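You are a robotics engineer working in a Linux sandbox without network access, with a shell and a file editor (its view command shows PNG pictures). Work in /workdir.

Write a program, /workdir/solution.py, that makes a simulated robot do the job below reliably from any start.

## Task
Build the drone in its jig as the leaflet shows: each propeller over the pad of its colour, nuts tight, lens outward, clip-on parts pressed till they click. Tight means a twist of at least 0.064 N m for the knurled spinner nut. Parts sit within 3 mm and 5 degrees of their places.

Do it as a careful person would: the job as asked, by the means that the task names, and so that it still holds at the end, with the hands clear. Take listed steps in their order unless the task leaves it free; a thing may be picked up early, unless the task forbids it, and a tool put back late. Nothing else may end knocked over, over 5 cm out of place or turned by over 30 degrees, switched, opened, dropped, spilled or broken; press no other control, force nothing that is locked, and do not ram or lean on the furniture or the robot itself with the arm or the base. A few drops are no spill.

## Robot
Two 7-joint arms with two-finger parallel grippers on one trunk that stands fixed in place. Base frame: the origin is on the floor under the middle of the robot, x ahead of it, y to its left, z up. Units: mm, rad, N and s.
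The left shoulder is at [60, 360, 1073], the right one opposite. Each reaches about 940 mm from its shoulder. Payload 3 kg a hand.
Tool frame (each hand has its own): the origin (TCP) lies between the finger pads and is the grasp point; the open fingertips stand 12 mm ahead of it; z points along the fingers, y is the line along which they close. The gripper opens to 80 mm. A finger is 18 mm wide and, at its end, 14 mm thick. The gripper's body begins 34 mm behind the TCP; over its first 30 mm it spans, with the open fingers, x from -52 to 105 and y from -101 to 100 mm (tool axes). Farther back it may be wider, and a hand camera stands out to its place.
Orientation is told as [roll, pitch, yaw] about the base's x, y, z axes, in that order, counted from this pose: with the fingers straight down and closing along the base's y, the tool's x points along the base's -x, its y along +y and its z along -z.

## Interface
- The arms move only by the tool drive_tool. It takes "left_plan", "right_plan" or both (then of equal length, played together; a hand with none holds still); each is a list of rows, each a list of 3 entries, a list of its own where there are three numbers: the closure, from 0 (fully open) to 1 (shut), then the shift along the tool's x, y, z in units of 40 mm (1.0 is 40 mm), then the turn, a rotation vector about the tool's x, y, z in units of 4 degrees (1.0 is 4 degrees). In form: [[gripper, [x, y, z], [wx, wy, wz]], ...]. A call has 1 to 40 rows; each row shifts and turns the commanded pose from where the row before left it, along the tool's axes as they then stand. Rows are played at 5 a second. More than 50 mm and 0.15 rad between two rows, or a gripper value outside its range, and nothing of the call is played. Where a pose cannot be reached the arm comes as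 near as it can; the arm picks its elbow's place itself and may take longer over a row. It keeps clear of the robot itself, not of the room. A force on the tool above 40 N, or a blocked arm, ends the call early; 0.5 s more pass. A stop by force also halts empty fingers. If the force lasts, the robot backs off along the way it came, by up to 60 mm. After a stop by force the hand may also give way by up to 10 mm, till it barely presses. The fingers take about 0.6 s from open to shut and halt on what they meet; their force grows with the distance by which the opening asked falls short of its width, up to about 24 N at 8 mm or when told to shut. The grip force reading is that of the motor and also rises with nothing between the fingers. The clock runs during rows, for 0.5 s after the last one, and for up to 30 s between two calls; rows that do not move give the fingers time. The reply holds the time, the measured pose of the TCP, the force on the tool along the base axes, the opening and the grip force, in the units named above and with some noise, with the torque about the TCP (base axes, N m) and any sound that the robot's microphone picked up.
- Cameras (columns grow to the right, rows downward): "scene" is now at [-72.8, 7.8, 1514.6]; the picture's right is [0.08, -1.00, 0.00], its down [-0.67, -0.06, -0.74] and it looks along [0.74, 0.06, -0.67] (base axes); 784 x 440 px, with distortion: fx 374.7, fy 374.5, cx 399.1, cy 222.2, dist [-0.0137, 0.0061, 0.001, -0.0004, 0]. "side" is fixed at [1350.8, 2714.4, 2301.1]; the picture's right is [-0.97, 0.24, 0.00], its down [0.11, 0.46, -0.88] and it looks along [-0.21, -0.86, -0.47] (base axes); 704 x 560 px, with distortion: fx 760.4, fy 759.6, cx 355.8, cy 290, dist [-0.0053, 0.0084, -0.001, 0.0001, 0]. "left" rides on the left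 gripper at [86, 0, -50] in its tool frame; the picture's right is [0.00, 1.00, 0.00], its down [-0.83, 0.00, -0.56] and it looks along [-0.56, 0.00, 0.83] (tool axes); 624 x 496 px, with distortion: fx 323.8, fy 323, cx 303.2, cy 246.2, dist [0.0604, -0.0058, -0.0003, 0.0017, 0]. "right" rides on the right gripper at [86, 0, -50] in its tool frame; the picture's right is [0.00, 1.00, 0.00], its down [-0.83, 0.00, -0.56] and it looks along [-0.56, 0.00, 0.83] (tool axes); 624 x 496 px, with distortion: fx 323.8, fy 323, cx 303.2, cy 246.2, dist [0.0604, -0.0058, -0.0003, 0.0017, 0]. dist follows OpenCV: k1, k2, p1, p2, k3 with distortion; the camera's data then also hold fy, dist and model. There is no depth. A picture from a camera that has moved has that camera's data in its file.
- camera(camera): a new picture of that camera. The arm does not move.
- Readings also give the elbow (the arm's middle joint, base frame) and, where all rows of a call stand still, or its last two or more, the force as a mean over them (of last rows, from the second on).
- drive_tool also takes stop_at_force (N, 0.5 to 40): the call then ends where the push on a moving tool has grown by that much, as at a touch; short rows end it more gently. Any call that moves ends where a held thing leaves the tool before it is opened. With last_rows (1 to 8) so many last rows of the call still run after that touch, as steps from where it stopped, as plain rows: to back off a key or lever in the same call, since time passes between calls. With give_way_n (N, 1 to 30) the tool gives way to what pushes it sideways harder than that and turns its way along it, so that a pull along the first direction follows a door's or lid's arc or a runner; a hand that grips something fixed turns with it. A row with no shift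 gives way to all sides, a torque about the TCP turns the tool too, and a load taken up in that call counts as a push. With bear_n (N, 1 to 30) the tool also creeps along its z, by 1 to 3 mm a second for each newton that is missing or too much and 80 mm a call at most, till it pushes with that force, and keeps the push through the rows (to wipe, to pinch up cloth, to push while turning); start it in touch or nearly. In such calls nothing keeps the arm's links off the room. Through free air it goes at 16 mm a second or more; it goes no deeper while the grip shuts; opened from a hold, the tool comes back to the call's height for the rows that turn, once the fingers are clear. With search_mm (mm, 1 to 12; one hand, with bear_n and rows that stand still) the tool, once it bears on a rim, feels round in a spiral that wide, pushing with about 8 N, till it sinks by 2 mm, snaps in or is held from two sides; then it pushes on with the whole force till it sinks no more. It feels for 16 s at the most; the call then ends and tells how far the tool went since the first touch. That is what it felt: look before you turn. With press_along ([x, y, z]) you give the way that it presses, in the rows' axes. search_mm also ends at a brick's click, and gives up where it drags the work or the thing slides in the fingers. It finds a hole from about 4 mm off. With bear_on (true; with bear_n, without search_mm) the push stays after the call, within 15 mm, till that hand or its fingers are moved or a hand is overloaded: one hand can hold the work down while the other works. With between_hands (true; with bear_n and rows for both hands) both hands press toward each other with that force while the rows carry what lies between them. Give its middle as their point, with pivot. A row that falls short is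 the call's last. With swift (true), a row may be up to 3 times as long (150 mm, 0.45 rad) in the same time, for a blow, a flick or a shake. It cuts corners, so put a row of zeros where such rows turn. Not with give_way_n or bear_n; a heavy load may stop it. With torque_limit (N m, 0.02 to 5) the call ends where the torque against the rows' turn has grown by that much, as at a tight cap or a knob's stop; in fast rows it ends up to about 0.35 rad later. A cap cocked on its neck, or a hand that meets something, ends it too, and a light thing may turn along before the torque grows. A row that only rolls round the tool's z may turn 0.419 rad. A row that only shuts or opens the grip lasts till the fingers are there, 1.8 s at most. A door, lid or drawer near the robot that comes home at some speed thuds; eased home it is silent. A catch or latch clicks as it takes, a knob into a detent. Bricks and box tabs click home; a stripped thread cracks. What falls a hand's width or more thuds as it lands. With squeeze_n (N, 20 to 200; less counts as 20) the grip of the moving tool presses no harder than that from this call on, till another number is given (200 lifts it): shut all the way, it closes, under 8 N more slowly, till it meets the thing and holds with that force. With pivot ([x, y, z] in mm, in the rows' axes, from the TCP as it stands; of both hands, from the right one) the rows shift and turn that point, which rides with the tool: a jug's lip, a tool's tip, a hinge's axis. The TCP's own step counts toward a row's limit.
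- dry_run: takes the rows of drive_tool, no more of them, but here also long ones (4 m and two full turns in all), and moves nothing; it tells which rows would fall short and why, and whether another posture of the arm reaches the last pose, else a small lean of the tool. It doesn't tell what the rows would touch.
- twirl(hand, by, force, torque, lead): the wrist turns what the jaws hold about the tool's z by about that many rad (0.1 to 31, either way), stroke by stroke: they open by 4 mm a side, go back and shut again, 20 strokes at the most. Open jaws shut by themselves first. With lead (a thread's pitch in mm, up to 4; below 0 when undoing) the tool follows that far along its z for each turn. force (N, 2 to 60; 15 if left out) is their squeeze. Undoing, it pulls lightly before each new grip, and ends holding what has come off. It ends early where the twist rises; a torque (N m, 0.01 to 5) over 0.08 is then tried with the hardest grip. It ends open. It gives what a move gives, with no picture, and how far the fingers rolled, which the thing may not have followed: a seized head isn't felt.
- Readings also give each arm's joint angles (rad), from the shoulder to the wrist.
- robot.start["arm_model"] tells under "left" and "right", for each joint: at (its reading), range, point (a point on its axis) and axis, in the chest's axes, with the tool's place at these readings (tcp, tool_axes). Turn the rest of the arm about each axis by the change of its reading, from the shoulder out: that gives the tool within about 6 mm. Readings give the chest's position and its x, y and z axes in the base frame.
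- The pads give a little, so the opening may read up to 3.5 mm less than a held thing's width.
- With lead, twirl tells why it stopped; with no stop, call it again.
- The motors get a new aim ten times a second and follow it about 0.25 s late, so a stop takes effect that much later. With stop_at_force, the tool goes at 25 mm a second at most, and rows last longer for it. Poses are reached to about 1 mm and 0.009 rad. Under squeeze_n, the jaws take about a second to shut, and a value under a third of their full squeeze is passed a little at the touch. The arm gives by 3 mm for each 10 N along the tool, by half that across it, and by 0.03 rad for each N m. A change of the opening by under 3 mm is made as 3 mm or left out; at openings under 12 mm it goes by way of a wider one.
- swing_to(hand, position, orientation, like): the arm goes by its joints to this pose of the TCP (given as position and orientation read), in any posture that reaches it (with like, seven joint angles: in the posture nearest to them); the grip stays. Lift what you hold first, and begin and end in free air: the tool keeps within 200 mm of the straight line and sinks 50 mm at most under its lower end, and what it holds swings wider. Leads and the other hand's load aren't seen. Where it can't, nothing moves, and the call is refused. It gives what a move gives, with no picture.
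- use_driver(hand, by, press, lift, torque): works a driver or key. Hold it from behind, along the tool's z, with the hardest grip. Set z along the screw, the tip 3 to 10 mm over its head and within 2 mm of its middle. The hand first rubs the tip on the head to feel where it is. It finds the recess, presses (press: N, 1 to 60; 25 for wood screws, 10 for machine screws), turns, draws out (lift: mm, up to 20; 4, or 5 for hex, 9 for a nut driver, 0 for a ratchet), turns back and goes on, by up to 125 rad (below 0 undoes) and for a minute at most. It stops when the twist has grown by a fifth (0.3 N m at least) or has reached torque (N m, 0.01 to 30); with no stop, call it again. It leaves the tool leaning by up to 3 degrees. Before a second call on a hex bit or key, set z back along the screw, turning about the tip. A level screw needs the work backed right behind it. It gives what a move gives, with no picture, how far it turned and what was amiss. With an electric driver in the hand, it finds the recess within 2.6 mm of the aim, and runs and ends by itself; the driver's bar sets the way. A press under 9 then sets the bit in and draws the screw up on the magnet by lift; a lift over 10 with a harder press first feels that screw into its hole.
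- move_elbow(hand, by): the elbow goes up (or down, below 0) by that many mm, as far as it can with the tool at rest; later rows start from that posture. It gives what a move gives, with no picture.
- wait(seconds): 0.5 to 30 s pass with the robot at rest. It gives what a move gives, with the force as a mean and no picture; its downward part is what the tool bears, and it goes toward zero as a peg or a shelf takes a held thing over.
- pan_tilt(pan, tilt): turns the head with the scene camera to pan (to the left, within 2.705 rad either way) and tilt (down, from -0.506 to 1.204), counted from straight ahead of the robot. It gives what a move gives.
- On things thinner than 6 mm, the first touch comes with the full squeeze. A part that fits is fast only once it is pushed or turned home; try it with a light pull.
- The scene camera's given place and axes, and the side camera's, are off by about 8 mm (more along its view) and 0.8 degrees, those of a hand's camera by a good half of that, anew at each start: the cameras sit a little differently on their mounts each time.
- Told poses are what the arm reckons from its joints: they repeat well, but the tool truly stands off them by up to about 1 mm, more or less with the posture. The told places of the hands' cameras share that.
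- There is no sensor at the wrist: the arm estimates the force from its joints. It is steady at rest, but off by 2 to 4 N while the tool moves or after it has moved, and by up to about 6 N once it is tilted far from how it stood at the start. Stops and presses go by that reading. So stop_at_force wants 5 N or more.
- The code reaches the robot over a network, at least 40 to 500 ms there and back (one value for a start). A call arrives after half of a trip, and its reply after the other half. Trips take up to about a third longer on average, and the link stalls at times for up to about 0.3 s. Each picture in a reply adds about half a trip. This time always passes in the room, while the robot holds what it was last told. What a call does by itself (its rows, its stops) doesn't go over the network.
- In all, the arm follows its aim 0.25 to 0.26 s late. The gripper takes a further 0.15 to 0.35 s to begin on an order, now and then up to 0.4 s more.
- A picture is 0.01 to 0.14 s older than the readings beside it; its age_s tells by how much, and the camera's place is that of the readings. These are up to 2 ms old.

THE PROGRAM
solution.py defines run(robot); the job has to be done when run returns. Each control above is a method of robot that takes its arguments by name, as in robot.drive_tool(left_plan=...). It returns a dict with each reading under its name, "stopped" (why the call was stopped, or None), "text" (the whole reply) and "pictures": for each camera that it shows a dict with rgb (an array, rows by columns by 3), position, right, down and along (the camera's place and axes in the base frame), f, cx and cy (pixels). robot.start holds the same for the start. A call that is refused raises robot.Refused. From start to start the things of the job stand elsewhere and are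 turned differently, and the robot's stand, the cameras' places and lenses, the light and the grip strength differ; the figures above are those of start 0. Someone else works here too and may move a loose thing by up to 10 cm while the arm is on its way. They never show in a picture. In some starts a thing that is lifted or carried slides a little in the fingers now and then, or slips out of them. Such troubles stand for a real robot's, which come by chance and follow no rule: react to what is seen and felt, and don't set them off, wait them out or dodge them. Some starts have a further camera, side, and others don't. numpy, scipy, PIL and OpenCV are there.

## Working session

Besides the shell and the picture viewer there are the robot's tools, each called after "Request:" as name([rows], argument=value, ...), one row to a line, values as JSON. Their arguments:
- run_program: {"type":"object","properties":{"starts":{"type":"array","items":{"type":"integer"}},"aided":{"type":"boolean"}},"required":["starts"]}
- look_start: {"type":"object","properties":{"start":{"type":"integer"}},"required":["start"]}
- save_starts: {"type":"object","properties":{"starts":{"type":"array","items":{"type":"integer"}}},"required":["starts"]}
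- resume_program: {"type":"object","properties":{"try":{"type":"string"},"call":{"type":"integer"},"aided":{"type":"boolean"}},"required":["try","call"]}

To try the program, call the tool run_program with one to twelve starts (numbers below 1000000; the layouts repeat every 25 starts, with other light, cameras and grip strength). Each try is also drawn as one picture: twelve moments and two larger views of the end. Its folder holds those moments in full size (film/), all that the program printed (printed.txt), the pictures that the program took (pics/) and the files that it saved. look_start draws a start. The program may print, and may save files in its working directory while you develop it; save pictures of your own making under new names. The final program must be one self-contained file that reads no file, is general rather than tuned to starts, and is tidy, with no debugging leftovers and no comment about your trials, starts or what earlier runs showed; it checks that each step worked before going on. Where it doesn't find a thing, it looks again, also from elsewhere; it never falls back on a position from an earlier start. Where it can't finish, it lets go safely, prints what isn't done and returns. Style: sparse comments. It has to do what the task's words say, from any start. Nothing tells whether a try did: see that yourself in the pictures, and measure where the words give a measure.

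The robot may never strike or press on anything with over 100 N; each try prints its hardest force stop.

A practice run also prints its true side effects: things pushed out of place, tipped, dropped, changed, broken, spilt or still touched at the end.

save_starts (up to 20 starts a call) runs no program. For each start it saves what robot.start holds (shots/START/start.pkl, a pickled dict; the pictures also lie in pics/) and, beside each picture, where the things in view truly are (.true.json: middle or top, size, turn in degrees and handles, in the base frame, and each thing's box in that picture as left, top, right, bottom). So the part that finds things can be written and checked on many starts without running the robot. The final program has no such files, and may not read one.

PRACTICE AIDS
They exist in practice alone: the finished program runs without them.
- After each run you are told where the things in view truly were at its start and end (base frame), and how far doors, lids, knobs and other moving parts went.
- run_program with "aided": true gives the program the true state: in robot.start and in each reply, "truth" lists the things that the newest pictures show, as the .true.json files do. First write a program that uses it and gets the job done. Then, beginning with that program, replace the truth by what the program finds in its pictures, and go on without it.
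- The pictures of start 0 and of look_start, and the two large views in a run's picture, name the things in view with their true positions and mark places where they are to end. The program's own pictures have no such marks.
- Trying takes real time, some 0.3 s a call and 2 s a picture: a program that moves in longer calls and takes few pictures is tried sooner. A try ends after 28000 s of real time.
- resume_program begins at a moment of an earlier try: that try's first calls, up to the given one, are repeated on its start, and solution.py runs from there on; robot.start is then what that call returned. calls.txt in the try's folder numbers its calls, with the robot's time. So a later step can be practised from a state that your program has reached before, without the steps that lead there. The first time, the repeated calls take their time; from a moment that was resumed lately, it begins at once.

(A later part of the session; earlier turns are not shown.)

```bash
cd /workdir && cat src/f_bench.py
```

```text
# ---------------------------------------------------------------- the bench

MATS = [(-90, 265), (60, 265), (-90, -265), (60, -265)]
ELSEWHERE = [(-160, 0), (-160, 170), (-160, -170), (0, 130), (0, -130), (130, 0), (-160, 350), (-160, -350),
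             (0, 380), (0, -380), (170, 300), (170, -300)]
SURE, LIKELY, FAINT = 0.4, 0.27, 0.17
FLUSH = 1.7


def rests_of(part):
    """Of the turns in which a part looks the same, the one nearest to its place in the drone is taken."""
    return [turn(z=angle) for angle in span(part.period / 2, np.clip(300 / part.shape.radius, 5, 15))]


class Bench:
    """What is known to stand on the bench, and moves and looks that keep clear of it."""

    def __init__(self, robot):
        self.robot, self.arms = robot, [Arm(robot, "left"), Arm(robot, "right")]
        self.frame = self.leaflet = None
        self.loose, self.pins, self.clues, self.doubtful = [], [], [], []
        self.built, self.clicked, self.unchecked = {}, set(), set()

    def bodies(self, *without):
        """All that stands on the bench, less the given things and steps."""
        return ([(FRAME, self.frame), (JIG, self.frame), (LEAFLET, self.leaflet)] + self.pins
                + [(PARTS[step.kind].shape, self.frame @ at) for step, at in self.built.items() if step not in without]
                + [(thing.part.shape, thing.pose) for thing in self.loose if thing not in without])

    def relief(self, *without):
        return Relief(self.frame, self.bodies(*without))

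    def other(self, arm):
        return self.arms[self.arms[0] is arm]

    def way(self, arm, goal):
        """Up, across and down, as low as clears everything."""
        relief, points = self.relief(), finger_points(0, arm.width)
        if arm.load:
            points = np.vstack([points, apply(inv(arm.load.hold), arm.load.thing.part.shape.points[::3])])
        for height in self.frame[2, 3] + np.arange(0, 320, 12):
            poses = arm.route(*(raised(pose, max(height - pose[2, 3], 0)) for pose in (arm.aim, goal)))
            hand = hand_points(poses, Posture(arm.sign, poses).joints)
            if min(relief.gap(placed(poses, points), 12).min(), relief.gap(hand, 20).min()) > 12:
                break
        return [poses[0], *poses, *np.linspace(poses[-1], goal, int(distance(poses[-1], goal) / 20) + 2)]

    def travel(self, arm, goal):
        arm.move(*self.way(arm, goal))

    def park(self, arm):
        home = shift(610, 510 * arm.sign, 945) @ lean(30 * arm.sign, 0)
        if distance(arm.aim, home) > 20:
            self.travel(arm, home)
            arm.raise_elbow()

    def look_at(self, arm, point, reach, azimuths=ROUND[::2]):
        """A picture with the point in its middle, this far from the camera."""
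        ahead = apply(arm.mount, reach * Z)
        poses = np.array([shift(*point) @ lean(azimuth, tilt) @ shift(*-ahead)
                          for azimuth in azimuths for tilt in TILTS[:6]])
        rolling = abs(Posture(arm.sign, poses).roll - Posture(arm.sign, arm.aim[None]).roll)
        cost = effort(arm, self.relief(), poses, finger_points(0, arm.width + 20)) + 0.02 * rolling
        if cost.min() > STRAINED:
            return None
        self.travel(arm, poses[cost.argmin()])
        return arm.look()

    def find_jig(self):
        """Finds the frame and the leaflet from high up, looking round if need be."""
        views = []
        for arm in self.arms:
            view = arm.look()
            arm.mount = fit_fingers(view)
            views.append(view.remounted(arm.mount))
        frames = [find_frame(view) for view in views]
        for (x, y, azimuth), arm in itertools.product([(560, 160, 160), (420, 200, 180), (560, 300, 215)], self.arms):
            if any(frame is not None for frame in frames):
                break
            arm.move(*arm.route(arm.aim, shift(x, y * arm.sign, 1090) @ lean(azimuth * arm.sign, 0)))
            views.append(arm.look())
            frames.append(find_frame(views[-1]))
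        self.frame = next((levelled(frame) for frame in frames if frame is not None), None)
        if self.frame is None:
            raise Trouble("the frame is nowhere to be seen")
        self.leaflet = find_leaflet(views, self.frame)
        if self.leaflet is None:
            self.leaflet = shift(z=1e4)

    def get_bearings(self):
        """Learns how each camera sits on its hand from views of the frame."""
        self.find_jig()
        for arm in reversed(self.arms):
            self.park(self.other(arm))
            views = [self.look_at(arm, self.frame[:3, 3], 230, arm.sign * (middle + span(20, 10)))
                     for middle in (180, 115, 50, -15)]
            views = [view for view in views if view]
            self.frame, _ = locate(views[:1], FRAME, [self.frame], [], grid(span(16, 2), span(16, 2), span(16, 4)),
                                   [3, 3, 5, 0.1, 0.1, 2], 1.6)
            arm.mount, frame, share = calibrate(views, arm.mount, self.frame)
            if share < 0.4:
                raise Trouble(f"the {arm.side} camera's views of the frame do not agree")
            self.frame = levelled(frame)

    def missing(self):
        wanted = Counter(step.kind for step in STEPS if step not in self.built)
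        wanted.subtract(thing.kind for thing in self.loose + [arm.load.thing for arm in self.arms if arm.load])
        return +wanted

    def look_down(self, point, reach=240, azimuths=ROUND[::2]):
        """A picture of the point by the hand on its side."""
        arm = self.arms[int(point[1] < self.frame[1, 3])]
        self.park(self.other(arm))
        return self.look_at(arm, point, reach, azimuths)

    def candidates(self, view, parts, on_top=False):
        """Such parts as the picture may show on the table and the mats, or on top of things too; best first."""
        bodies, found = [body for body in self.bodies() if body[0] not in PINS.values()], []
        places = apply(self.frame, grid(np.arange(TABLE_FRONT + 10, 300, 2), span(TABLE_SIDE + 60, 2), [MAT]))
        if on_top:
            relief = Relief(self.frame, [body for body in self.bodies(*self.loose) if body[0] is not LEAFLET])
            tops = np.c_[places[:, :2], relief.height(relief.cells(places))]
            places = np.vstack([places, tops[abs(tops[:, 2] - self.frame[2, 3] - 8) < 32]])
        places = places[np.linalg.norm(places - view.camera[:3, 3], axis=1) < 330]
        for part in parts:
            matches = search(view, part.shape, rests_of(part), places + (part.pin or 0) * Z, bodies)
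            found += [Thing(part, pose, score) for score, pose in matches if score > FAINT]
        eye, known = view.camera[:3, 3], self.known()

        def is_known(thing):
            ray = unit(thing.middle - eye)
            return any(np.linalg.norm(np.cross(other.middle - eye, ray)) < 7
                       for other in known if other.kind == thing.kind)

        return sorted(itertools.filterfalse(is_known, found), key=lambda thing: -thing.score)

    def known(self):
        return self.loose + [Thing(PARTS[step.kind], self.frame @ pose) for step, pose in self.built.items()]

    def is_news(self, thing, *others):
        return thing.kind in self.missing() and not any(thing.is_near(other, 12) for other in [*self.known(), *others])

    def enlist(self, things, least):
        for thing in sorted(things, key=lambda thing: -thing.score):
            if thing.score > least and self.is_news(thing):
                self.loose.append(thing)

    def take_stock(self):
        """Finds the parts that stand on the mats."""
        found = []
        for spot in MATS:
            view = self.look_down(apply(self.frame, (*spot, MAT)))
            found += self.candidates(view, [PARTS[kind] for kind in self.missing()]) if view else []
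            self.enlist(found, SURE)
        self.enlist(found, LIKELY)
        self.pins = [(PINS[thing.part.pin], raised(thing.pose, -thing.part.pin))
                     for thing in self.loose if thing.part.pin is not None]

    def survey(self, kind):
        """Looks for the missing parts, upright or fallen, first at the clues and then all round."""
        clues, self.clues, checked, sighted = self.clues, [], [], []
        if not clues and any(thing.kind == kind for thing in self.loose):
            return
        spots = list(apply(self.frame, [(x, y, MAT) for x, y in MATS + ELSEWHERE]))
        if clues:
            spots.sort(key=lambda spot: np.linalg.norm(spot - clues[0]))
        for spot in [np.r_[clue[:2], spots[0][2]] for clue in clues] + spots:
            parts = [part for kind in self.missing() for part in [PARTS[kind], *FALLEN[kind]]]
            view = parts and self.look_down(spot)
            found = self.candidates(view, parts, True) if view else []
            for thing in found[:4]:
                if self.is_news(thing, *[other for other in checked if other.score > 0.85 * thing.score]):
                    checked.append(thing)
                    sighted.append(self.second_look(view, [other for other in found if thing.is_near(other, 20)]))
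                    self.enlist(sighted, SURE)
            self.enlist(sighted, LIKELY)
        self.enlist(sighted, FAINT)

    def second_look(self, first, rivals):
        """A picture from another side tells which of the rivals for one place is right, and just how it lies."""
        middle, back = rivals[0].middle, first.camera[:3, 3] - rivals[0].middle
        sides = sorted(ROUND[::2], key=lambda azimuth: back @ turn(z=azimuth)[:3, 0])
        second = (self.look_down(middle, 170, sides[:10]) or self.look_down(middle, 170, sides[10:14])
                  or self.look_down(middle, 170))
        views, bodies, tries = [first, second or first], self.bodies(), []
        for slant, play, step, blur in ((0, 1.5, 0.75, 0.9), (32, 4.5, 1.5, 1.6)):
            along_sight = span(14, step)[:, None, None] * back / back[2]
            offsets = (along_sight + grid(span(play, step), span(play, step), [0])).reshape(-1, 3)
            for thing in rivals[:3]:
                about = shift(*thing.middle)
                poses = [about @ turn(*angles) @ inv(about) @ thing.pose
                         for angles in grid(span(slant, 11), span(slant, 11), [0])]
                pose, score = locate(views, thing.part.shape, poses, bodies, offsets, [2, 2, 2, 6, 6, 6], blur)
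                shown = np.mean([view.outline(thing.part.shape, pose, bodies)[2] for view in views])
                tries.append(Thing(thing.part, pose, score * shown ** 2 - 0.002 * slant, True))
            best = max(tries, key=lambda thing: thing.score)
            if best.score > SURE:
                break
        best = as_it_lies(best)
        like_a_mat_corner = best.kind == "canopy" and best.part.rest is not None
        if like_a_mat_corner or any(best.is_near(other, 12) for other in self.doubtful):
            best.score *= 0.7
        best.pose = raised(best.pose, max(self.frame[2, 3] + TABLE - best.part.shape.lowest(best.pose), 0))
        return best

    def follow(self, view, thing):
        """Brings a loose thing's pose up to date from a close picture, if it is still there."""
        poses = [thing.pose @ turn(z=angle) for angle in (span(8, 4) if thing.part.period else [0])]
        offsets = grid(span(7, 0.75), span(7, 0.75), [0])
        pose, score = locate([view], thing.part.shape, poses, self.bodies(thing), offsets, [2, 2, 0.7, 0.1, 0.1, 3])
        if score < (FAINT / 2 if thing.stray else max(FAINT, thing.score / 2)):
            self.forget(thing)
        else:
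            thing.pose = pose

    def forget(self, thing):
        self.loose.remove(thing)
        self.clues.append(thing.middle)
        if thing.stray:
            self.doubtful.append(thing)

    def in_plain_sight(self, view, thing):
        return (distance(view.camera, thing.pose) < 220
                and view.outline(thing.part.shape, thing.pose, self.bodies(thing), 12)[2] > 0.85)

    def follow_frame(self, view, *held):
        """Brings the frame's pose up to date from it and its motors, and tells whether they show."""
        motors = [step for step in MOTORS if step in self.built]

        def scene(numbers):
            frame = nudge_about(self.frame, numbers)
            parts = [*held] + [(PARTS[step.kind].shape, frame @ pose) for step, pose in self.built.items()]
            return [(view, FRAME, frame, parts)] + [
                (view, PARTS["motor"].shape, frame @ step.seat, [(FRAME, frame), *parts]) for step in motors]

        offsets = grid(span(6, 0.75), span(6, 0.75), [0])
        rough = offsets[sum(sweep(*sight, offsets, 2.0) for sight in scene(np.zeros(6))).argmax()]
        fits = [refine(scene, [2, 2, 0.7, 0.05, 0.05, 0.4], (6, 4, 3, 2), start) for start in (0, [*rough, 0, 0, 0])]
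        numbers, share = max(fits, key=lambda fit: fit[1])
        if share > 0.3:
            self.frame = levelled(nudge_about(self.frame, numbers))
        return share > 0.3

    def follow_load(self, view, load):
        """Fits the held part, which may have slid down or swung about the pads, and returns its pose."""
        shape, others, expected = load.thing.part.shape, self.bodies(), view.tool @ inv(load.gripped)
        heading = np.degrees(np.arctan2(view.tool[1, 0], view.tool[0, 0]))
        pads = shift(*apply(view.tool, PAD_MIDDLE * Z)) @ turn(z=heading)
        spins = load.thing.part.bladed or load.grip.swivels
        spread = np.array([1.5, 0.6, 1.5, 0.5, 2, 8 if spins else 1.5])

        def moved(numbers):
            return pads @ nudge(numbers) @ inv(pads) @ expected

        offsets, guesses = grid(span(5, 1), span(1, 1), np.arange(-9, 4)), []
        for swing, spin in itertools.product(span(16, 8), span(18, 6) if spins else [0]):
            numbers = np.c_[offsets, np.tile([0, swing, spin], (len(offsets), 1))]
            scores = sweep(view, shape, moved([0, 0, 0, 0, swing, spin]), others, offsets @ pads[:3, :3].T, 2.0, 100)
            scores *= 1 - 0.02 * np.linalg.norm(numbers / spread, axis=1)
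            guesses.append((scores.max(), numbers[scores.argmax()]))
        fits = [refine(lambda six: [(view, shape, moved(six), others)], np.hypot(spread, start / 2), start=start)
                for start in (np.zeros(6), max(guesses, key=lambda pair: pair[0])[1])]
        numbers, share = max(fits, key=lambda fit: fit[1] - 0.03 * np.linalg.norm(fit[0] / spread))
        if share > 0.3:
            load.hold = inv(moved(numbers)) @ view.tool
        return view.tool @ inv(load.hold)

    def rise(self, step):
        """How far a fitted part stands over its seat."""
        return (self.built[step] - step.seat)[2, 3]

    def gauge(self, view, step):
        """Brings a fitted part's pose up to date and tells whether it shows on its seat."""
        part, least = PARTS[step.kind], FAINT if step in self.built else LIKELY
        seated = self.frame @ step.seat @ turn(z=yaw_of(self.built.get(step, step.seat)))
        poses = [seated @ turn(z=angle) for angle in (span(90, 4) if step.spins and part.period else [0])]
        for play in (0, 1) if step.kind == "nut" else (1,):
            offsets = grid(span(play, 1), span(play, 1), np.arange(-1, step.entry + 1, 0.5))
            spread = [0.15 + 0.45 * play] * 2 + [3, 0.3, 0.3, 2]
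            pose, score = locate([view], part.shape, poses, self.bodies(step), offsets, spread, 1.1)
            if score > least:
                self.built[step] = inv(self.frame) @ levelled(pose)
                return True
        return False

    def look_at_seat(self, step, side):
        return self.look_down((self.frame @ step.seat)[:3, 3], 170, span(50, 10) + side)

    def shows_seated(self, step, *views):
        """Gauges the step's part in these views, or else in new ones from one side after the other."""
        views = itertools.chain(views, (self.look_at_seat(step, side) for side in (0, 120, 240)))
        return any(self.follow_frame(view) and self.gauge(view, step) for view in views if view)

    def inspect(self, step, *views):
        """Tells whether the step's part is on its seat, and strikes it off if not."""
        if not self.shows_seated(step, *views) and step in self.built:
            self.clues.append((self.frame @ self.built.pop(step))[:3, 3])
        self.unchecked.discard(step)
        return step in self.built

    def confirm(self, arm, step):
        """Heights are hard to tell from straight above, so a part that seems high is also seen from aslant."""
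        self.unchecked.add(step)
        if not self.inspect(step, arm.look()):
            raise Trouble(f"the {step.name} is not on its seat")
        for side in (180, 120):
            if step not in NUTS and self.rise(step) > FLUSH:
                self.shows_seated(step, self.look_at_seat(step, side))
```

```bash
cd /workdir && cat src/a_head.py src/c_vision.py
```

```text
"""Builds the drone in its jig as the leaflet shows.

Things are found by fitting their known shapes to the hand cameras' pictures. The far half of the
jig is out of reach of an upright hand, so parts are taken and set with the hand leaning outward.
Units: mm, N, s, and degrees unless a name says otherwise.
"""
import contextlib
import copy
import itertools
from collections import Counter
from dataclasses import dataclass, replace
from operator import attrgetter

import cv2
import numpy as np
from scipy.spatial.distance import cdist
from scipy.spatial.transform import Rotation

Z = np.eye(3)[2]


# ---------------------------------------------------------------- poses (4 x 4 matrices)

def rigid(position=(0, 0, 0), axes=np.eye(3)):
    pose = np.eye(4)
    pose[:3, :3], pose[:3, 3] = axes, position
    return pose


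def shift(x=0.0, y=0.0, z=0.0):
    return rigid((x, y, z))


def turn(x=0.0, y=0.0, z=0.0):
    return rigid(axes=Rotation.from_rotvec([x, y, z], degrees=True).as_matrix())


def raised(pose, height):
    return shift(z=height) @ pose


def levelled(pose):
    return shift(*pose[:3, 3]) @ turn(z=yaw_of(pose))


def nudge(six):
    return shift(*six[:3]) @ turn(*six[3:])


def nudge_about(pose, six):
    """The pose shifted along, and turned in place about, the base's axes."""
    return rigid(pose[:3, 3] + six[:3], turn(*six[3:])[:3, :3] @ pose[:3, :3])


def inv(pose):
    return rigid(-pose[:3, :3].T @ pose[:3, 3], pose[:3, :3].T)


def apply(pose, points):
    return np.asarray(points) @ pose[:3, :3].T + pose[:3, 3]


def unit(v):
    return v / np.maximum(np.linalg.norm(v, axis=-1, keepdims=True), 1e-9)


def dot(a, b):
    return (a * b).sum(-1)


def wrap(angle, period=360.0):
    return np.add(angle, period / 2) % period - period / 2


def yaw_of(pose):
    return np.degrees(np.arctan2(pose[1, 0] - pose[0, 1], pose[0, 0] + pose[1, 1]))


def tilt_of(pose):
    return np.degrees(np.arccos(np.clip(pose[2, 2], -1, 1)))


def turn_between(a, b):
    return Rotation.from_matrix(a[:3, :3].T @ b[:3, :3]).as_rotvec(degrees=True)


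def distance(a, b):
    return np.linalg.norm(a[:3, 3] - b[:3, 3])


# ---------------------------------------------------------------- shapes

def loft(colour, outlines, heights, pose=np.eye(4)):
    """A convex solid through outlines at these heights."""
    return colour, [apply(pose, np.c_[ring, np.full(len(ring), z)]) for ring, z in zip(outlines, heights)]


def prism(colour, outline, z0, z1, pose=np.eye(4)):
    return loft(colour, [outline, outline], [z0, z1], pose)


def rectangle(x0, x1, y0, y1):
    return np.array([[x0, y0], [x1, y0], [x1, y1], [x0, y1]], float)


def box(colour, length, width, z0, z1, at=(0, 0), pose=np.eye(4)):
    return prism(colour, rectangle(-length / 2, length / 2, -width / 2, width / 2) + at, z0, z1, pose)


def turned(colour, profile, at=(0, 0), pose=np.eye(4)):
    """A round solid from its (radius, height) pairs."""
    radii, heights = np.transpose(profile)
    angles = np.linspace(0, 2 * np.pi, 20 if radii.max() > 4 else 12, endpoint=False)
    return loft(colour, [r * np.c_[np.cos(angles), np.sin(angles)] + at for r in radii], heights, pose)


def rod(colour, radius, z0, z1, at=(0, 0), pose=np.eye(4)):
    return turned(colour, [(radius, z0), (radius, z1)], at, pose)


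def spread_evenly(patches, count=48):
    """Points picked by area from (x, y, z, area) rows."""
    covered = np.cumsum([patch[3] for patch in patches])
    return np.array(patches)[np.searchsorted(covered, np.linspace(0.01, 0.99, count) * covered[-1]), :3]


class Shape:
    """Convex solids, with points along their edges and spots on the faces that have one of the key colours."""

    def __init__(self, solids, *keys, spacing=1.5):
        self.made_of, self.keys, self.spacing = solids, keys, spacing
        self.colours = np.array([colour for colour, _ in solids])
        self.corners = np.vstack([np.vstack(rings) for _, rings in solids])
        normals, offsets, faces, edges, self.solids, self.hulls = [], [], [], [], [], []
        patches, first = {key: [] for key in keys}, 0
        for index, (colour, rings) in enumerate(solids):
            n, bands, base = len(rings[0]), len(rings) - 1, len(normals)
            middle = np.vstack(rings).mean(0)
            sides = [np.array([a[i - 1], a[i], b[i], b[i - 1]]) for a, b in zip(rings, rings[1:]) for i in range(n)]
            for face in sides + [rings[0], rings[-1]]:
                centre = face.mean(0)
                area = np.cross(face - centre, np.roll(face, -1, 0) - centre).sum(0)
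                normal = unit(area) * np.sign(area @ (centre - middle))
                if colour in keys:
                    patches[colour] += [(*p, np.linalg.norm(area) / len(face)) for p in (face + centre) / 2]
                normals.append(normal)
                offsets.append(normal @ centre)
                faces.append((*centre, np.linalg.norm(area)))
            for k in range(bands + 1):
                for i in range(n):
                    corner, side = first + k * n, base + k * n
                    below = side - n + i if k else base + bands * n
                    above = side + i if k < bands else base + bands * n + 1
                    edges.append((corner + (i - 1) % n, corner + i, below, above, index))
                    if k < bands:
                        edges.append((corner + i, corner + n + i, side + i, side + (i + 1) % n, index))
            radius = np.linalg.norm(np.vstack(rings) - middle, axis=1).max()
            self.solids.append((slice(base, len(normals)), middle, radius))
            self.hulls.append(np.vstack(rings))
            first += (bands + 1) * n
        self.normals, self.offsets = np.array(normals), np.array(offsets)
        self.middle = (self.corners.min(0) + self.corners.max(0)) / 2
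        self.radius = np.linalg.norm(self.corners - self.middle, axis=1).max()
        self.spots = {key: spread_evenly(patches[key]) for key in keys}
        joined = (cdist(faces, faces) < 1e-6).sum(1) > 1
        edges = np.array([edge for edge in edges if not joined[list(edge[2:4])].any()])
        length = np.linalg.norm(self.corners[edges[:, 1]] - self.corners[edges[:, 0]], axis=1)
        counts = np.maximum(np.round(length / spacing), length > 0.5).astype(int)
        self.edges = np.repeat(edges, counts, axis=0)
        self.along = np.concatenate([(np.arange(n) + 0.5) / max(n, 1) for n in counts])[:, None]
        start, end = self.corners[self.edges[:, 0]], self.corners[self.edges[:, 1]]
        self.points, self.tangents = start + self.along * (end - start), unit(end - start)

    def moved(self, pose):
        solids = [(colour, [apply(pose, ring) for ring in rings]) for colour, rings in self.made_of]
        return Shape(solids, *self.keys, spacing=self.spacing)

    def lowest(self, pose):
        return apply(pose, self.corners)[:, 2].min()

    def highest(self, pose):
        return apply(pose, self.corners)[:, 2].max()

    def cast(self, eye, rays):
        """Distance along each ray to the first solid, and that solid's colour."""
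        depth, colour = np.full(len(rays), np.inf), np.full(len(rays), "", dtype=self.colours.dtype)
        gaps = self.offsets - self.normals @ eye
        for (faces, middle, radius), own in zip(self.solids, self.colours):
            to = middle - eye
            near = np.flatnonzero(to @ to - (rays @ to) ** 2 < radius ** 2)
            if len(near):
                slope = rays[near] @ self.normals[faces].T
                t = gaps[faces] / np.where(abs(slope) < 1e-9, 1e-9, slope)
                enter = np.where(slope < 0, t, 0).max(1)
                hit = (enter < np.where(slope >= 0, t, np.inf).min(1)) & (enter < depth[near])
                depth[near[hit]], colour[near[hit]] = enter[hit], own
        return depth, colour

    def outline(self, eye, others=()):
        """Indices of the edge points that show from eye, and how many would without the other bodies."""
        front = self.normals @ eye > self.offsets
        a, b = self.edges[:, 2], self.edges[:, 3]
        rim = front[a] != front[b]
        crease = front[a] & front[b] & ((self.normals[a] * self.normals[b]).sum(1) < 0.6)
        index = np.flatnonzero(rim | crease)
        sight = self.points[index] - eye
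        outward = unit(np.cross(sight, self.tangents[index]))
        outward *= np.sign(((self.normals[a] + self.normals[b])[index] * outward).sum(1))[:, None]
        rays, own = unit(sight + 0.4 * outward * rim[index, None]), np.linalg.norm(sight, axis=1)
        depth, colour = self.cast(eye, rays)
        seam = rim[index] & (colour == self.colours[self.edges[index, 4]]) & (depth < own + 2)
        bare = (depth > own - 1.2) & ~seam
        return index[bare & (cast_all(others, eye, rays) > own - 1.2)], bare.sum()


def cast_all(bodies, eye, rays):
    """Distance along each ray to the first of the bodies, which are (shape, pose) pairs."""
    depth = np.full(len(rays), np.inf)
    for shape, pose in bodies:
        to = apply(pose, shape.middle) - eye
        near = np.flatnonzero(to @ to - (rays @ to) ** 2 < shape.radius ** 2)
        if len(near):
            depth[near] = np.minimum(depth[near], shape.cast(apply(inv(pose), eye), rays[near] @ pose[:3, :3])[0])
    return depth


# ---------------------------------------------------------------- pictures

TOLD_CAMERA = rigid((86, 0, -50), np.array([[0, -0.8274, -0.5617], [1, 0, 0], [0, -0.5617, 0.8274]]))

# hue, how far it may be off, range of saturation, range of brightness
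COLOURS = {"orange": (26, 14, 0.42, 2, 0.25, 2), "teal": (185, 17, 0.42, 2, 0.2, 2),
           "yellow": (52, 14, 0.38, 2, 0.35, 2), "red": (0, 16, 0.45, 2, 0.12, 2),
           "blue": (220, 20, 0.42, 2, 0.15, 2), "purple": (268, 32, 0.16, 2, 0.15, 2),
           "green": (105, 45, 0.22, 2, 0.12, 2), "white": (0, 999, -1, 0.22, 0.55, 2),
           "black": (0, 999, -1, 0.45, -1, 0.36), "steel": (0, 999, -1, 0.26, 0.2, 2)}


class View:
    """A hand camera's picture, with the tool's pose and the opening it was taken at."""

    def __init__(self, picture, tool, opening, mount):
        self.tool, self.camera = tool, tool @ mount
        self.fingers = finger_shape(opening), self.tool
        self.focal = np.array([picture["f"], picture.get("fy", picture["f"])])
        self.centre = np.array([picture["cx"], picture["cy"]])
        self.dist = np.array(picture.get("dist", np.zeros(5)), float)
        self.rgb = picture["rgb"][:, :, :3].astype(np.float32)
        self.size = np.array(self.rgb.shape[1::-1])
        self.smooth = cv2.GaussianBlur(self.rgb, (0, 0), 0.6)
        self.maps = {}

    def remounted(self, mount):
        view = copy.copy(self)
        view.camera = self.tool @ mount
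        return view

    def structure(self, blur):
        """Products of the colour gradients (xx, xy, yy) at each pixel, with soft shadows filtered out."""
        if blur not in self.maps:
            fine, coarse = (cv2.GaussianBlur(self.rgb, (0, 0), width) for width in (blur, 2.5 * blur))
            gy, gx = np.gradient((fine - coarse) * blur, axis=(0, 1))
            self.maps[blur] = np.dstack([(a * b).sum(2) for a, b in ((gx, gx), (gx, gy), (gy, gy))])
        return self.maps[blur]

    def likeness(self, colour):
        if colour not in self.maps:
            hue, off, s0, s1, v0, v1 = COLOURS[colour]
            h, s, v = cv2.split(cv2.cvtColor(self.smooth / 255, cv2.COLOR_RGB2HSV))
            margins = [(off - abs(wrap(h - hue))) / 10, np.minimum(s - s0, s1 - s) / 0.12,
                       np.minimum(v - v0, v1 - v) / 0.12]
            self.maps[colour] = np.prod(np.clip(0.5 + np.array(margins), 0, 1), axis=0)
        return self.maps[colour]

    def project(self, points):
        local = apply(inv(self.camera), points)
        x, y = (np.clip(local[..., i] / np.maximum(local[..., 2], 1.0), -1.6, 1.6) for i in (0, 1))
        k1, k2, p1, p2, k3 = self.dist
        r2 = x * x + y * y
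        radial = 1 + r2 * (k1 + r2 * (k2 + r2 * k3))
        bent = np.stack([x * radial + 2 * p1 * x * y + p2 * (r2 + 2 * x * x),
                         y * radial + p1 * (r2 + 2 * y * y) + 2 * p2 * x * y], -1)
        return bent * self.focal + self.centre

    def rays(self, pixels):
        flat = cv2.undistortPoints(((pixels - self.centre) / self.focal)[:, None], np.eye(3), self.dist)[:, 0]
        return unit(np.c_[flat, np.ones(len(flat))]) @ self.camera[:3, :3].T

    def shows(self, pixels, margin=3):
        return ((pixels > margin) & (pixels < self.size - 1 - margin)).all(-1)

    def sees(self, points, others):
        """Which points lie in the picture with nothing in front of them."""
        sight = points - self.camera[:3, 3]
        free = cast_all([*others, self.fingers], self.camera[:3, 3], unit(sight)) > np.linalg.norm(sight, axis=1) - 0.3
        return free & self.shows(self.project(points))

    def outline(self, shape, pose, others, margin=3):
        """The shape's edge points that show, their directions, and the share of them that nothing hides."""
        back = inv(pose)
        around = [(other, back @ at) for other, at in [*others, self.fingers]]
        index, whole = shape.outline(apply(back, self.camera[:3, 3]), around)
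        index = index[self.shows(self.project(apply(pose, shape.points[index])), margin)]
        return shape.points[index], shape.tangents[index], len(index) / max(whole, 1)


def sample(image, pixels):
    count = pixels.size // 2
    rows = np.zeros((count // 500 + 1, 500, 2), np.float32)
    rows.reshape(-1, 2)[:count] = pixels.reshape(-1, 2)
    values = cv2.remap(image, rows, None, cv2.INTER_LINEAR, borderMode=cv2.BORDER_REPLICATE)
    return values.reshape(-1, *image.shape[2:])[:count].reshape(pixels.shape[:-1] + image.shape[2:])


class Match:
    """The picture's edges next to a shape's outline."""

    def __init__(self, view, shape, pose, others, reach):
        self.points, tangents, _ = view.outline(shape, pose, others, reach + 2)
        pixels = view.project(apply(pose, self.points))
        tangent = unit(view.project(apply(pose, self.points + 0.1 * tangents)) - pixels)
        self.normal = tangent[:, ::-1] * [-1, 1]
        self.found, self.weight = pixels, np.zeros(len(pixels))
        if len(pixels) == 0:
            return
        steps = np.arange(-reach - 1, reach + 1.01, 0.5)
        line = pixels[:, None] + steps[None, :, None] * self.normal[:, None]
        profile = sum(sample(view.smooth, line + s * tangent[:, None]) for s in (-1.2, 0, 1.2)) / 3
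        slope = np.linalg.norm(profile[:, 2:] - profile[:, :-2], axis=2)
        low, mid, high = slope[:, :-2], slope[:, 1:-1], slope[:, 2:]
        steps = steps[2:-2]
        merit = np.sqrt(mid) * ((mid >= low) & (mid > high)) * np.exp(-0.7 * (steps / reach) ** 2)
        rows, best = np.arange(len(pixels)), merit.argmax(1)
        low, mid, high = low[rows, best], mid[rows, best], high[rows, best]
        fine = np.clip(0.25 * (high - low) / np.maximum(2 * mid - low - high, 1e-3), -0.25, 0.25)
        self.found = pixels + (steps[best] + fine)[:, None] * self.normal
        self.weight = np.clip((mid - 4) / 14, 0, 1) * (merit[rows, best] > 0)

    def errors(self, view, pose):
        return ((view.project(apply(pose, self.points)) - self.found) * self.normal).sum(1)


def refine(scene, spread, reaches=(5, 3, 2), start=0):
    """Fits the numbers of scene(numbers) -> [(view, shape, pose, other bodies)], each expected at 0 with the given
    spread. Returns them and the share of the outlines that lies on the pictures' edges."""
    spread = np.asarray(spread, float)
    numbers = np.zeros(len(spread)) + start
    for reach in reaches:
        matches = [Match(*sight, reach) for sight in scene(numbers)]
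        weight = np.concatenate([m.weight for m in matches])
        if len(weight) < 12:
            return numbers, 0.0

        def errors(values):
            return np.concatenate([m.errors(view, pose) for m, (view, _, pose, _) in zip(matches, scene(values))])

        error = errors(numbers)
        slopes = np.array([(errors(numbers + 0.01 * e) - error) / 0.01 for e in np.eye(len(spread))]).T
        step = np.zeros(len(spread))
        for scale in np.geomspace(reach / 2, reach / 5, 6):
            w = 0.25 * weight / (1 + ((error + slopes @ step) / scale) ** 2) ** 2
            step = -np.linalg.solve((slopes.T * w) @ slopes + np.diag(spread ** -2),
                                    (slopes.T * w) @ error + numbers / spread ** 2)
        numbers = numbers + step
    return numbers, float(np.mean((abs(errors(numbers)) < 1.0) * (weight > 0.15)))


def grid(*axes):
    return np.stack(np.meshgrid(*axes, indexing="ij"), -1).reshape(-1, len(axes))


def span(half, step):
    count = int(np.ceil(half / step))
    return np.arange(-count, count + 1) * step


def sweep(view, shape, pose, others, offsets=np.zeros((1, 3)), blur=0.7, most=150):
    """How well outline and colour agree with the picture, with the shape shifted by each offset (base axes)."""
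    points, tangents, shown = view.outline(shape, pose, others)
    if len(points) < 8 or shown < 0.15:
        return np.zeros(len(offsets))
    thin = slice(None, None, 1 + len(points) // most)
    points, ahead = apply(pose, points[thin]), apply(pose, points[thin] + 0.1 * tangents[thin])
    tx, ty = unit(view.project(ahead) - view.project(points)).T
    xx, xy, yy = np.moveaxis(sample(view.structure(blur), view.project(points + offsets[:, None])), -1, 0)
    along = xx * tx * tx + 2 * xy * tx * ty + yy * ty * ty
    score = ((xx + yy - 2 * along) / (xx + yy + 1.5 * np.sqrt(xx + yy) + 0.2)).mean(1)
    for colour, spots in shape.spots.items():
        spots = apply(pose, spots)
        spots = spots[view.sees(spots, [*others, (shape, pose)])]
        if len(spots) > 2:
            score *= 0.2 + 0.8 * sample(view.likeness(colour), view.project(spots + offsets[:, None])).mean(1)
    return score


def locate(views, shape, poses, others, offsets, spread, blur=0.8):
    """The best of the poses, shifted by the best offset and refined, and its score; spread is in the base's axes."""
    scores = np.array([sum(sweep(view, shape, pose, others, offsets, blur) for view in views) for pose in poses])
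    which, where = np.unravel_index(scores.argmax(), scores.shape)
    rough = shift(*offsets[where]) @ poses[which]
    numbers, share = refine(lambda six: [(view, shape, nudge_about(rough, six), others) for view in views], spread)
    pose = nudge_about(rough, numbers)
    return pose, np.sqrt(share) * np.mean([sweep(view, shape, pose, others) for view in views])


def search(view, shape, rests, places, others):
    """Where the shape shows, lying in one of its rests on one of the places: [(score, pose)], best first."""
    colour = shape.keys[0]
    middles = places + np.mean([apply(rest, shape.spots[colour])[:, 2].mean() for rest in rests]) * Z
    hollow = 50 * (colour == "white")
    tinted = cv2.dilate(view.likeness(colour), np.ones((9 + hollow, 9 + hollow)))
    edged = cv2.dilate(view.structure(1.1)[..., ::2].sum(2), np.ones((31 + hollow // 2, 31 + hollow // 2)))
    pixels = view.project(middles)
    keep = np.flatnonzero(view.shows(pixels) & (sample(tinted, pixels) > 0.5) & (sample(edged, pixels) > 8))
    places = places[keep[view.sees(middles[keep], others)]]
    tiles, seeds = places // [50, 50, 20] @ [1e6, 1e3, 1], []
    for tile in np.unique(tiles):
        own = places[tiles == tile]
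        middle = own.mean(0)
        for rest in rests:
            scores = sweep(view, shape, shift(*middle) @ rest, others, own - middle, 1.1, 80)
            seeds.append((scores.max(), shift(*own[scores.argmax()]) @ rest))
    found = []
    for _, seed in apart([s for s in seeds if s[0] > 0.2], shape, 12)[:8]:
        pose, score = locate([view], shape, [seed], others, grid(span(3, 0.75), span(3, 0.75), [0]),
                             [2, 2, 1, 0.1, 0.1, 4])
        found.append((score * min(1, 1.5 * view.outline(shape, pose, others)[2]), pose))
    return apart(found, shape, 12)


def apart(scored, shape, gap):
    """The best of (score, pose) pairs, less those within gap of a better one."""
    kept = []
    for score, pose in sorted(scored, key=lambda pair: -pair[0]):
        if all(np.linalg.norm(apply(pose, shape.middle) - apply(other, shape.middle)) > gap for _, other in kept):
            kept.append((score, pose))
    return kept


def blobs(view, colour):
    """Rays to the largest roundish patches of a colour."""
    _, _, stats, middles = cv2.connectedComponentsWithStats((view.likeness(colour) > 0.5).astype(np.uint8))
    width, height, area = stats[:, 2:].T
    keep = np.flatnonzero((area > 60) & (area > 0.4 * np.maximum(width, height) ** 2) & (width < view.size[0] / 3))
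    keep = keep[np.argsort(-area[keep])][:6]
    return view.rays(middles[keep]) if len(keep) else np.zeros((0, 3))


def find_frame(view):
    """The frame's pose from three of its coloured pads, or None."""
    eye, rays, guesses = view.camera[:3, 3], {colour: blobs(view, colour) for colour in ("orange", "teal")}, []
    for pads in itertools.combinations(PADS.values(), 3):
        model = np.array([complex(*at) for at, _ in pads])
        for three in itertools.product(*(rays[colour][rays[colour][:, 2] < -0.2] for _, colour in pads)):
            seen = np.array([complex(*(ray[:2] / -ray[2])) for ray in three])
            if seen.std() > 0.02:
                factor, origin = np.polyfit(seen, model, 1)
                miss, drop = abs(factor * seen + origin - model).max(), abs(factor)
                foot = -origin / factor * drop
                place = eye + [foot.real, foot.imag, -drop]
                guesses.append((miss, shift(*place) @ turn(z=-np.angle(factor, True))))
    fits = [locate([view], FRAME, [pose], [], grid(span(4, 2), span(4, 2), span(6, 3)), [3, 3, 5, 0.7, 0.7, 2], 1.6)
            for miss, pose in sorted(guesses, key=lambda pair: pair[0])[:8] if miss < 9]
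    pose, score = max(fits, key=lambda pair: pair[1], default=(None, 0))
    return pose if score > 0.25 else None


def find_leaflet(views, frame):
    """The leaflet's pose behind the frame, from its white rim against what lies round it."""
    half = LEAFLET_WIDTH / 2
    rim = np.array([(y, 0, 0, 1) for y in np.arange(8 - half, half, 16)]
                   + [(s * half, z, -s, 0) for s in (1, -1) for z in np.arange(8, 130, 12)])
    inner, outer = (apply(LEAFLET_LEAN, np.c_[np.zeros(len(rim)), rim[:, :2] + d * rim[:, 2:]]) for d in (5, -6))
    whites = []
    for view in views:
        white = cv2.GaussianBlur(view.rgb.min(2) / 255, (0, 0), 1.5)
        shape, tool = view.fingers
        for corners in np.split(view.project(apply(tool, shape.corners)), 2):
            cv2.fillConvexPoly(white, cv2.convexHull(corners.astype(np.int32)), np.nan)
        white[[0, -1]] = white[:, [0, -1]] = np.nan
        whites.append(white)
    places = apply(frame, grid(np.arange(90, 330, 4), span(320, 8), [TABLE]))
    best = []
    for yaw in yaw_of(frame) + span(24, 2):
        score = 0
        for view, white in zip(views, whites):
            a, b = (sample(white, view.project(places[:, None] + apply(turn(z=yaw), side))) for side in (inner, outer))
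            score = score + np.nansum(np.clip(a - b, -0.25, 0.25), axis=1)
        best.append((score.max(), shift(*places[score.argmax()]) @ turn(z=yaw)))
    score, pose = max(best, key=lambda pair: pair[0])
    return pose if score > 4 else None


def fit_fingers(view):
    """The camera's mount, roughly, from where the fingers show."""
    shape, tool = view.fingers
    bare = view.remounted(TOLD_CAMERA)
    bare.fingers = shape, shift(z=1e4)
    offsets = grid(span(13, 1.3), span(13, 1.3), span(28, 2)) @ bare.camera[:3, :3].T
    pose, _ = locate([bare], shape, [tool], [], offsets, [2, 2, 2, 0.1, 0.1, 0.1], 2.0)
    return inv(pose) @ bare.camera


def calibrate(views, mount, frame):
    """The camera's mount and the frame's pose that suit all views of the frame and the fingers."""
    def scene(numbers):
        placed = [view.remounted(mount @ nudge(numbers[:6])) for view in views]
        return ([(view, FRAME, nudge_about(frame, numbers[6:]), []) for view in placed]
                + [(view, *view.fingers, []) for view in placed[:2]])

    numbers, share = refine(scene, [3, 3, 3, 0.7, 0.7, 0.7, 5, 5, 5, 0.1, 0.1, 2], (9, 7, 5, 4, 3, 2, 2))
    return mount @ nudge(numbers[:6]), nudge_about(frame, numbers[6:]), share
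```

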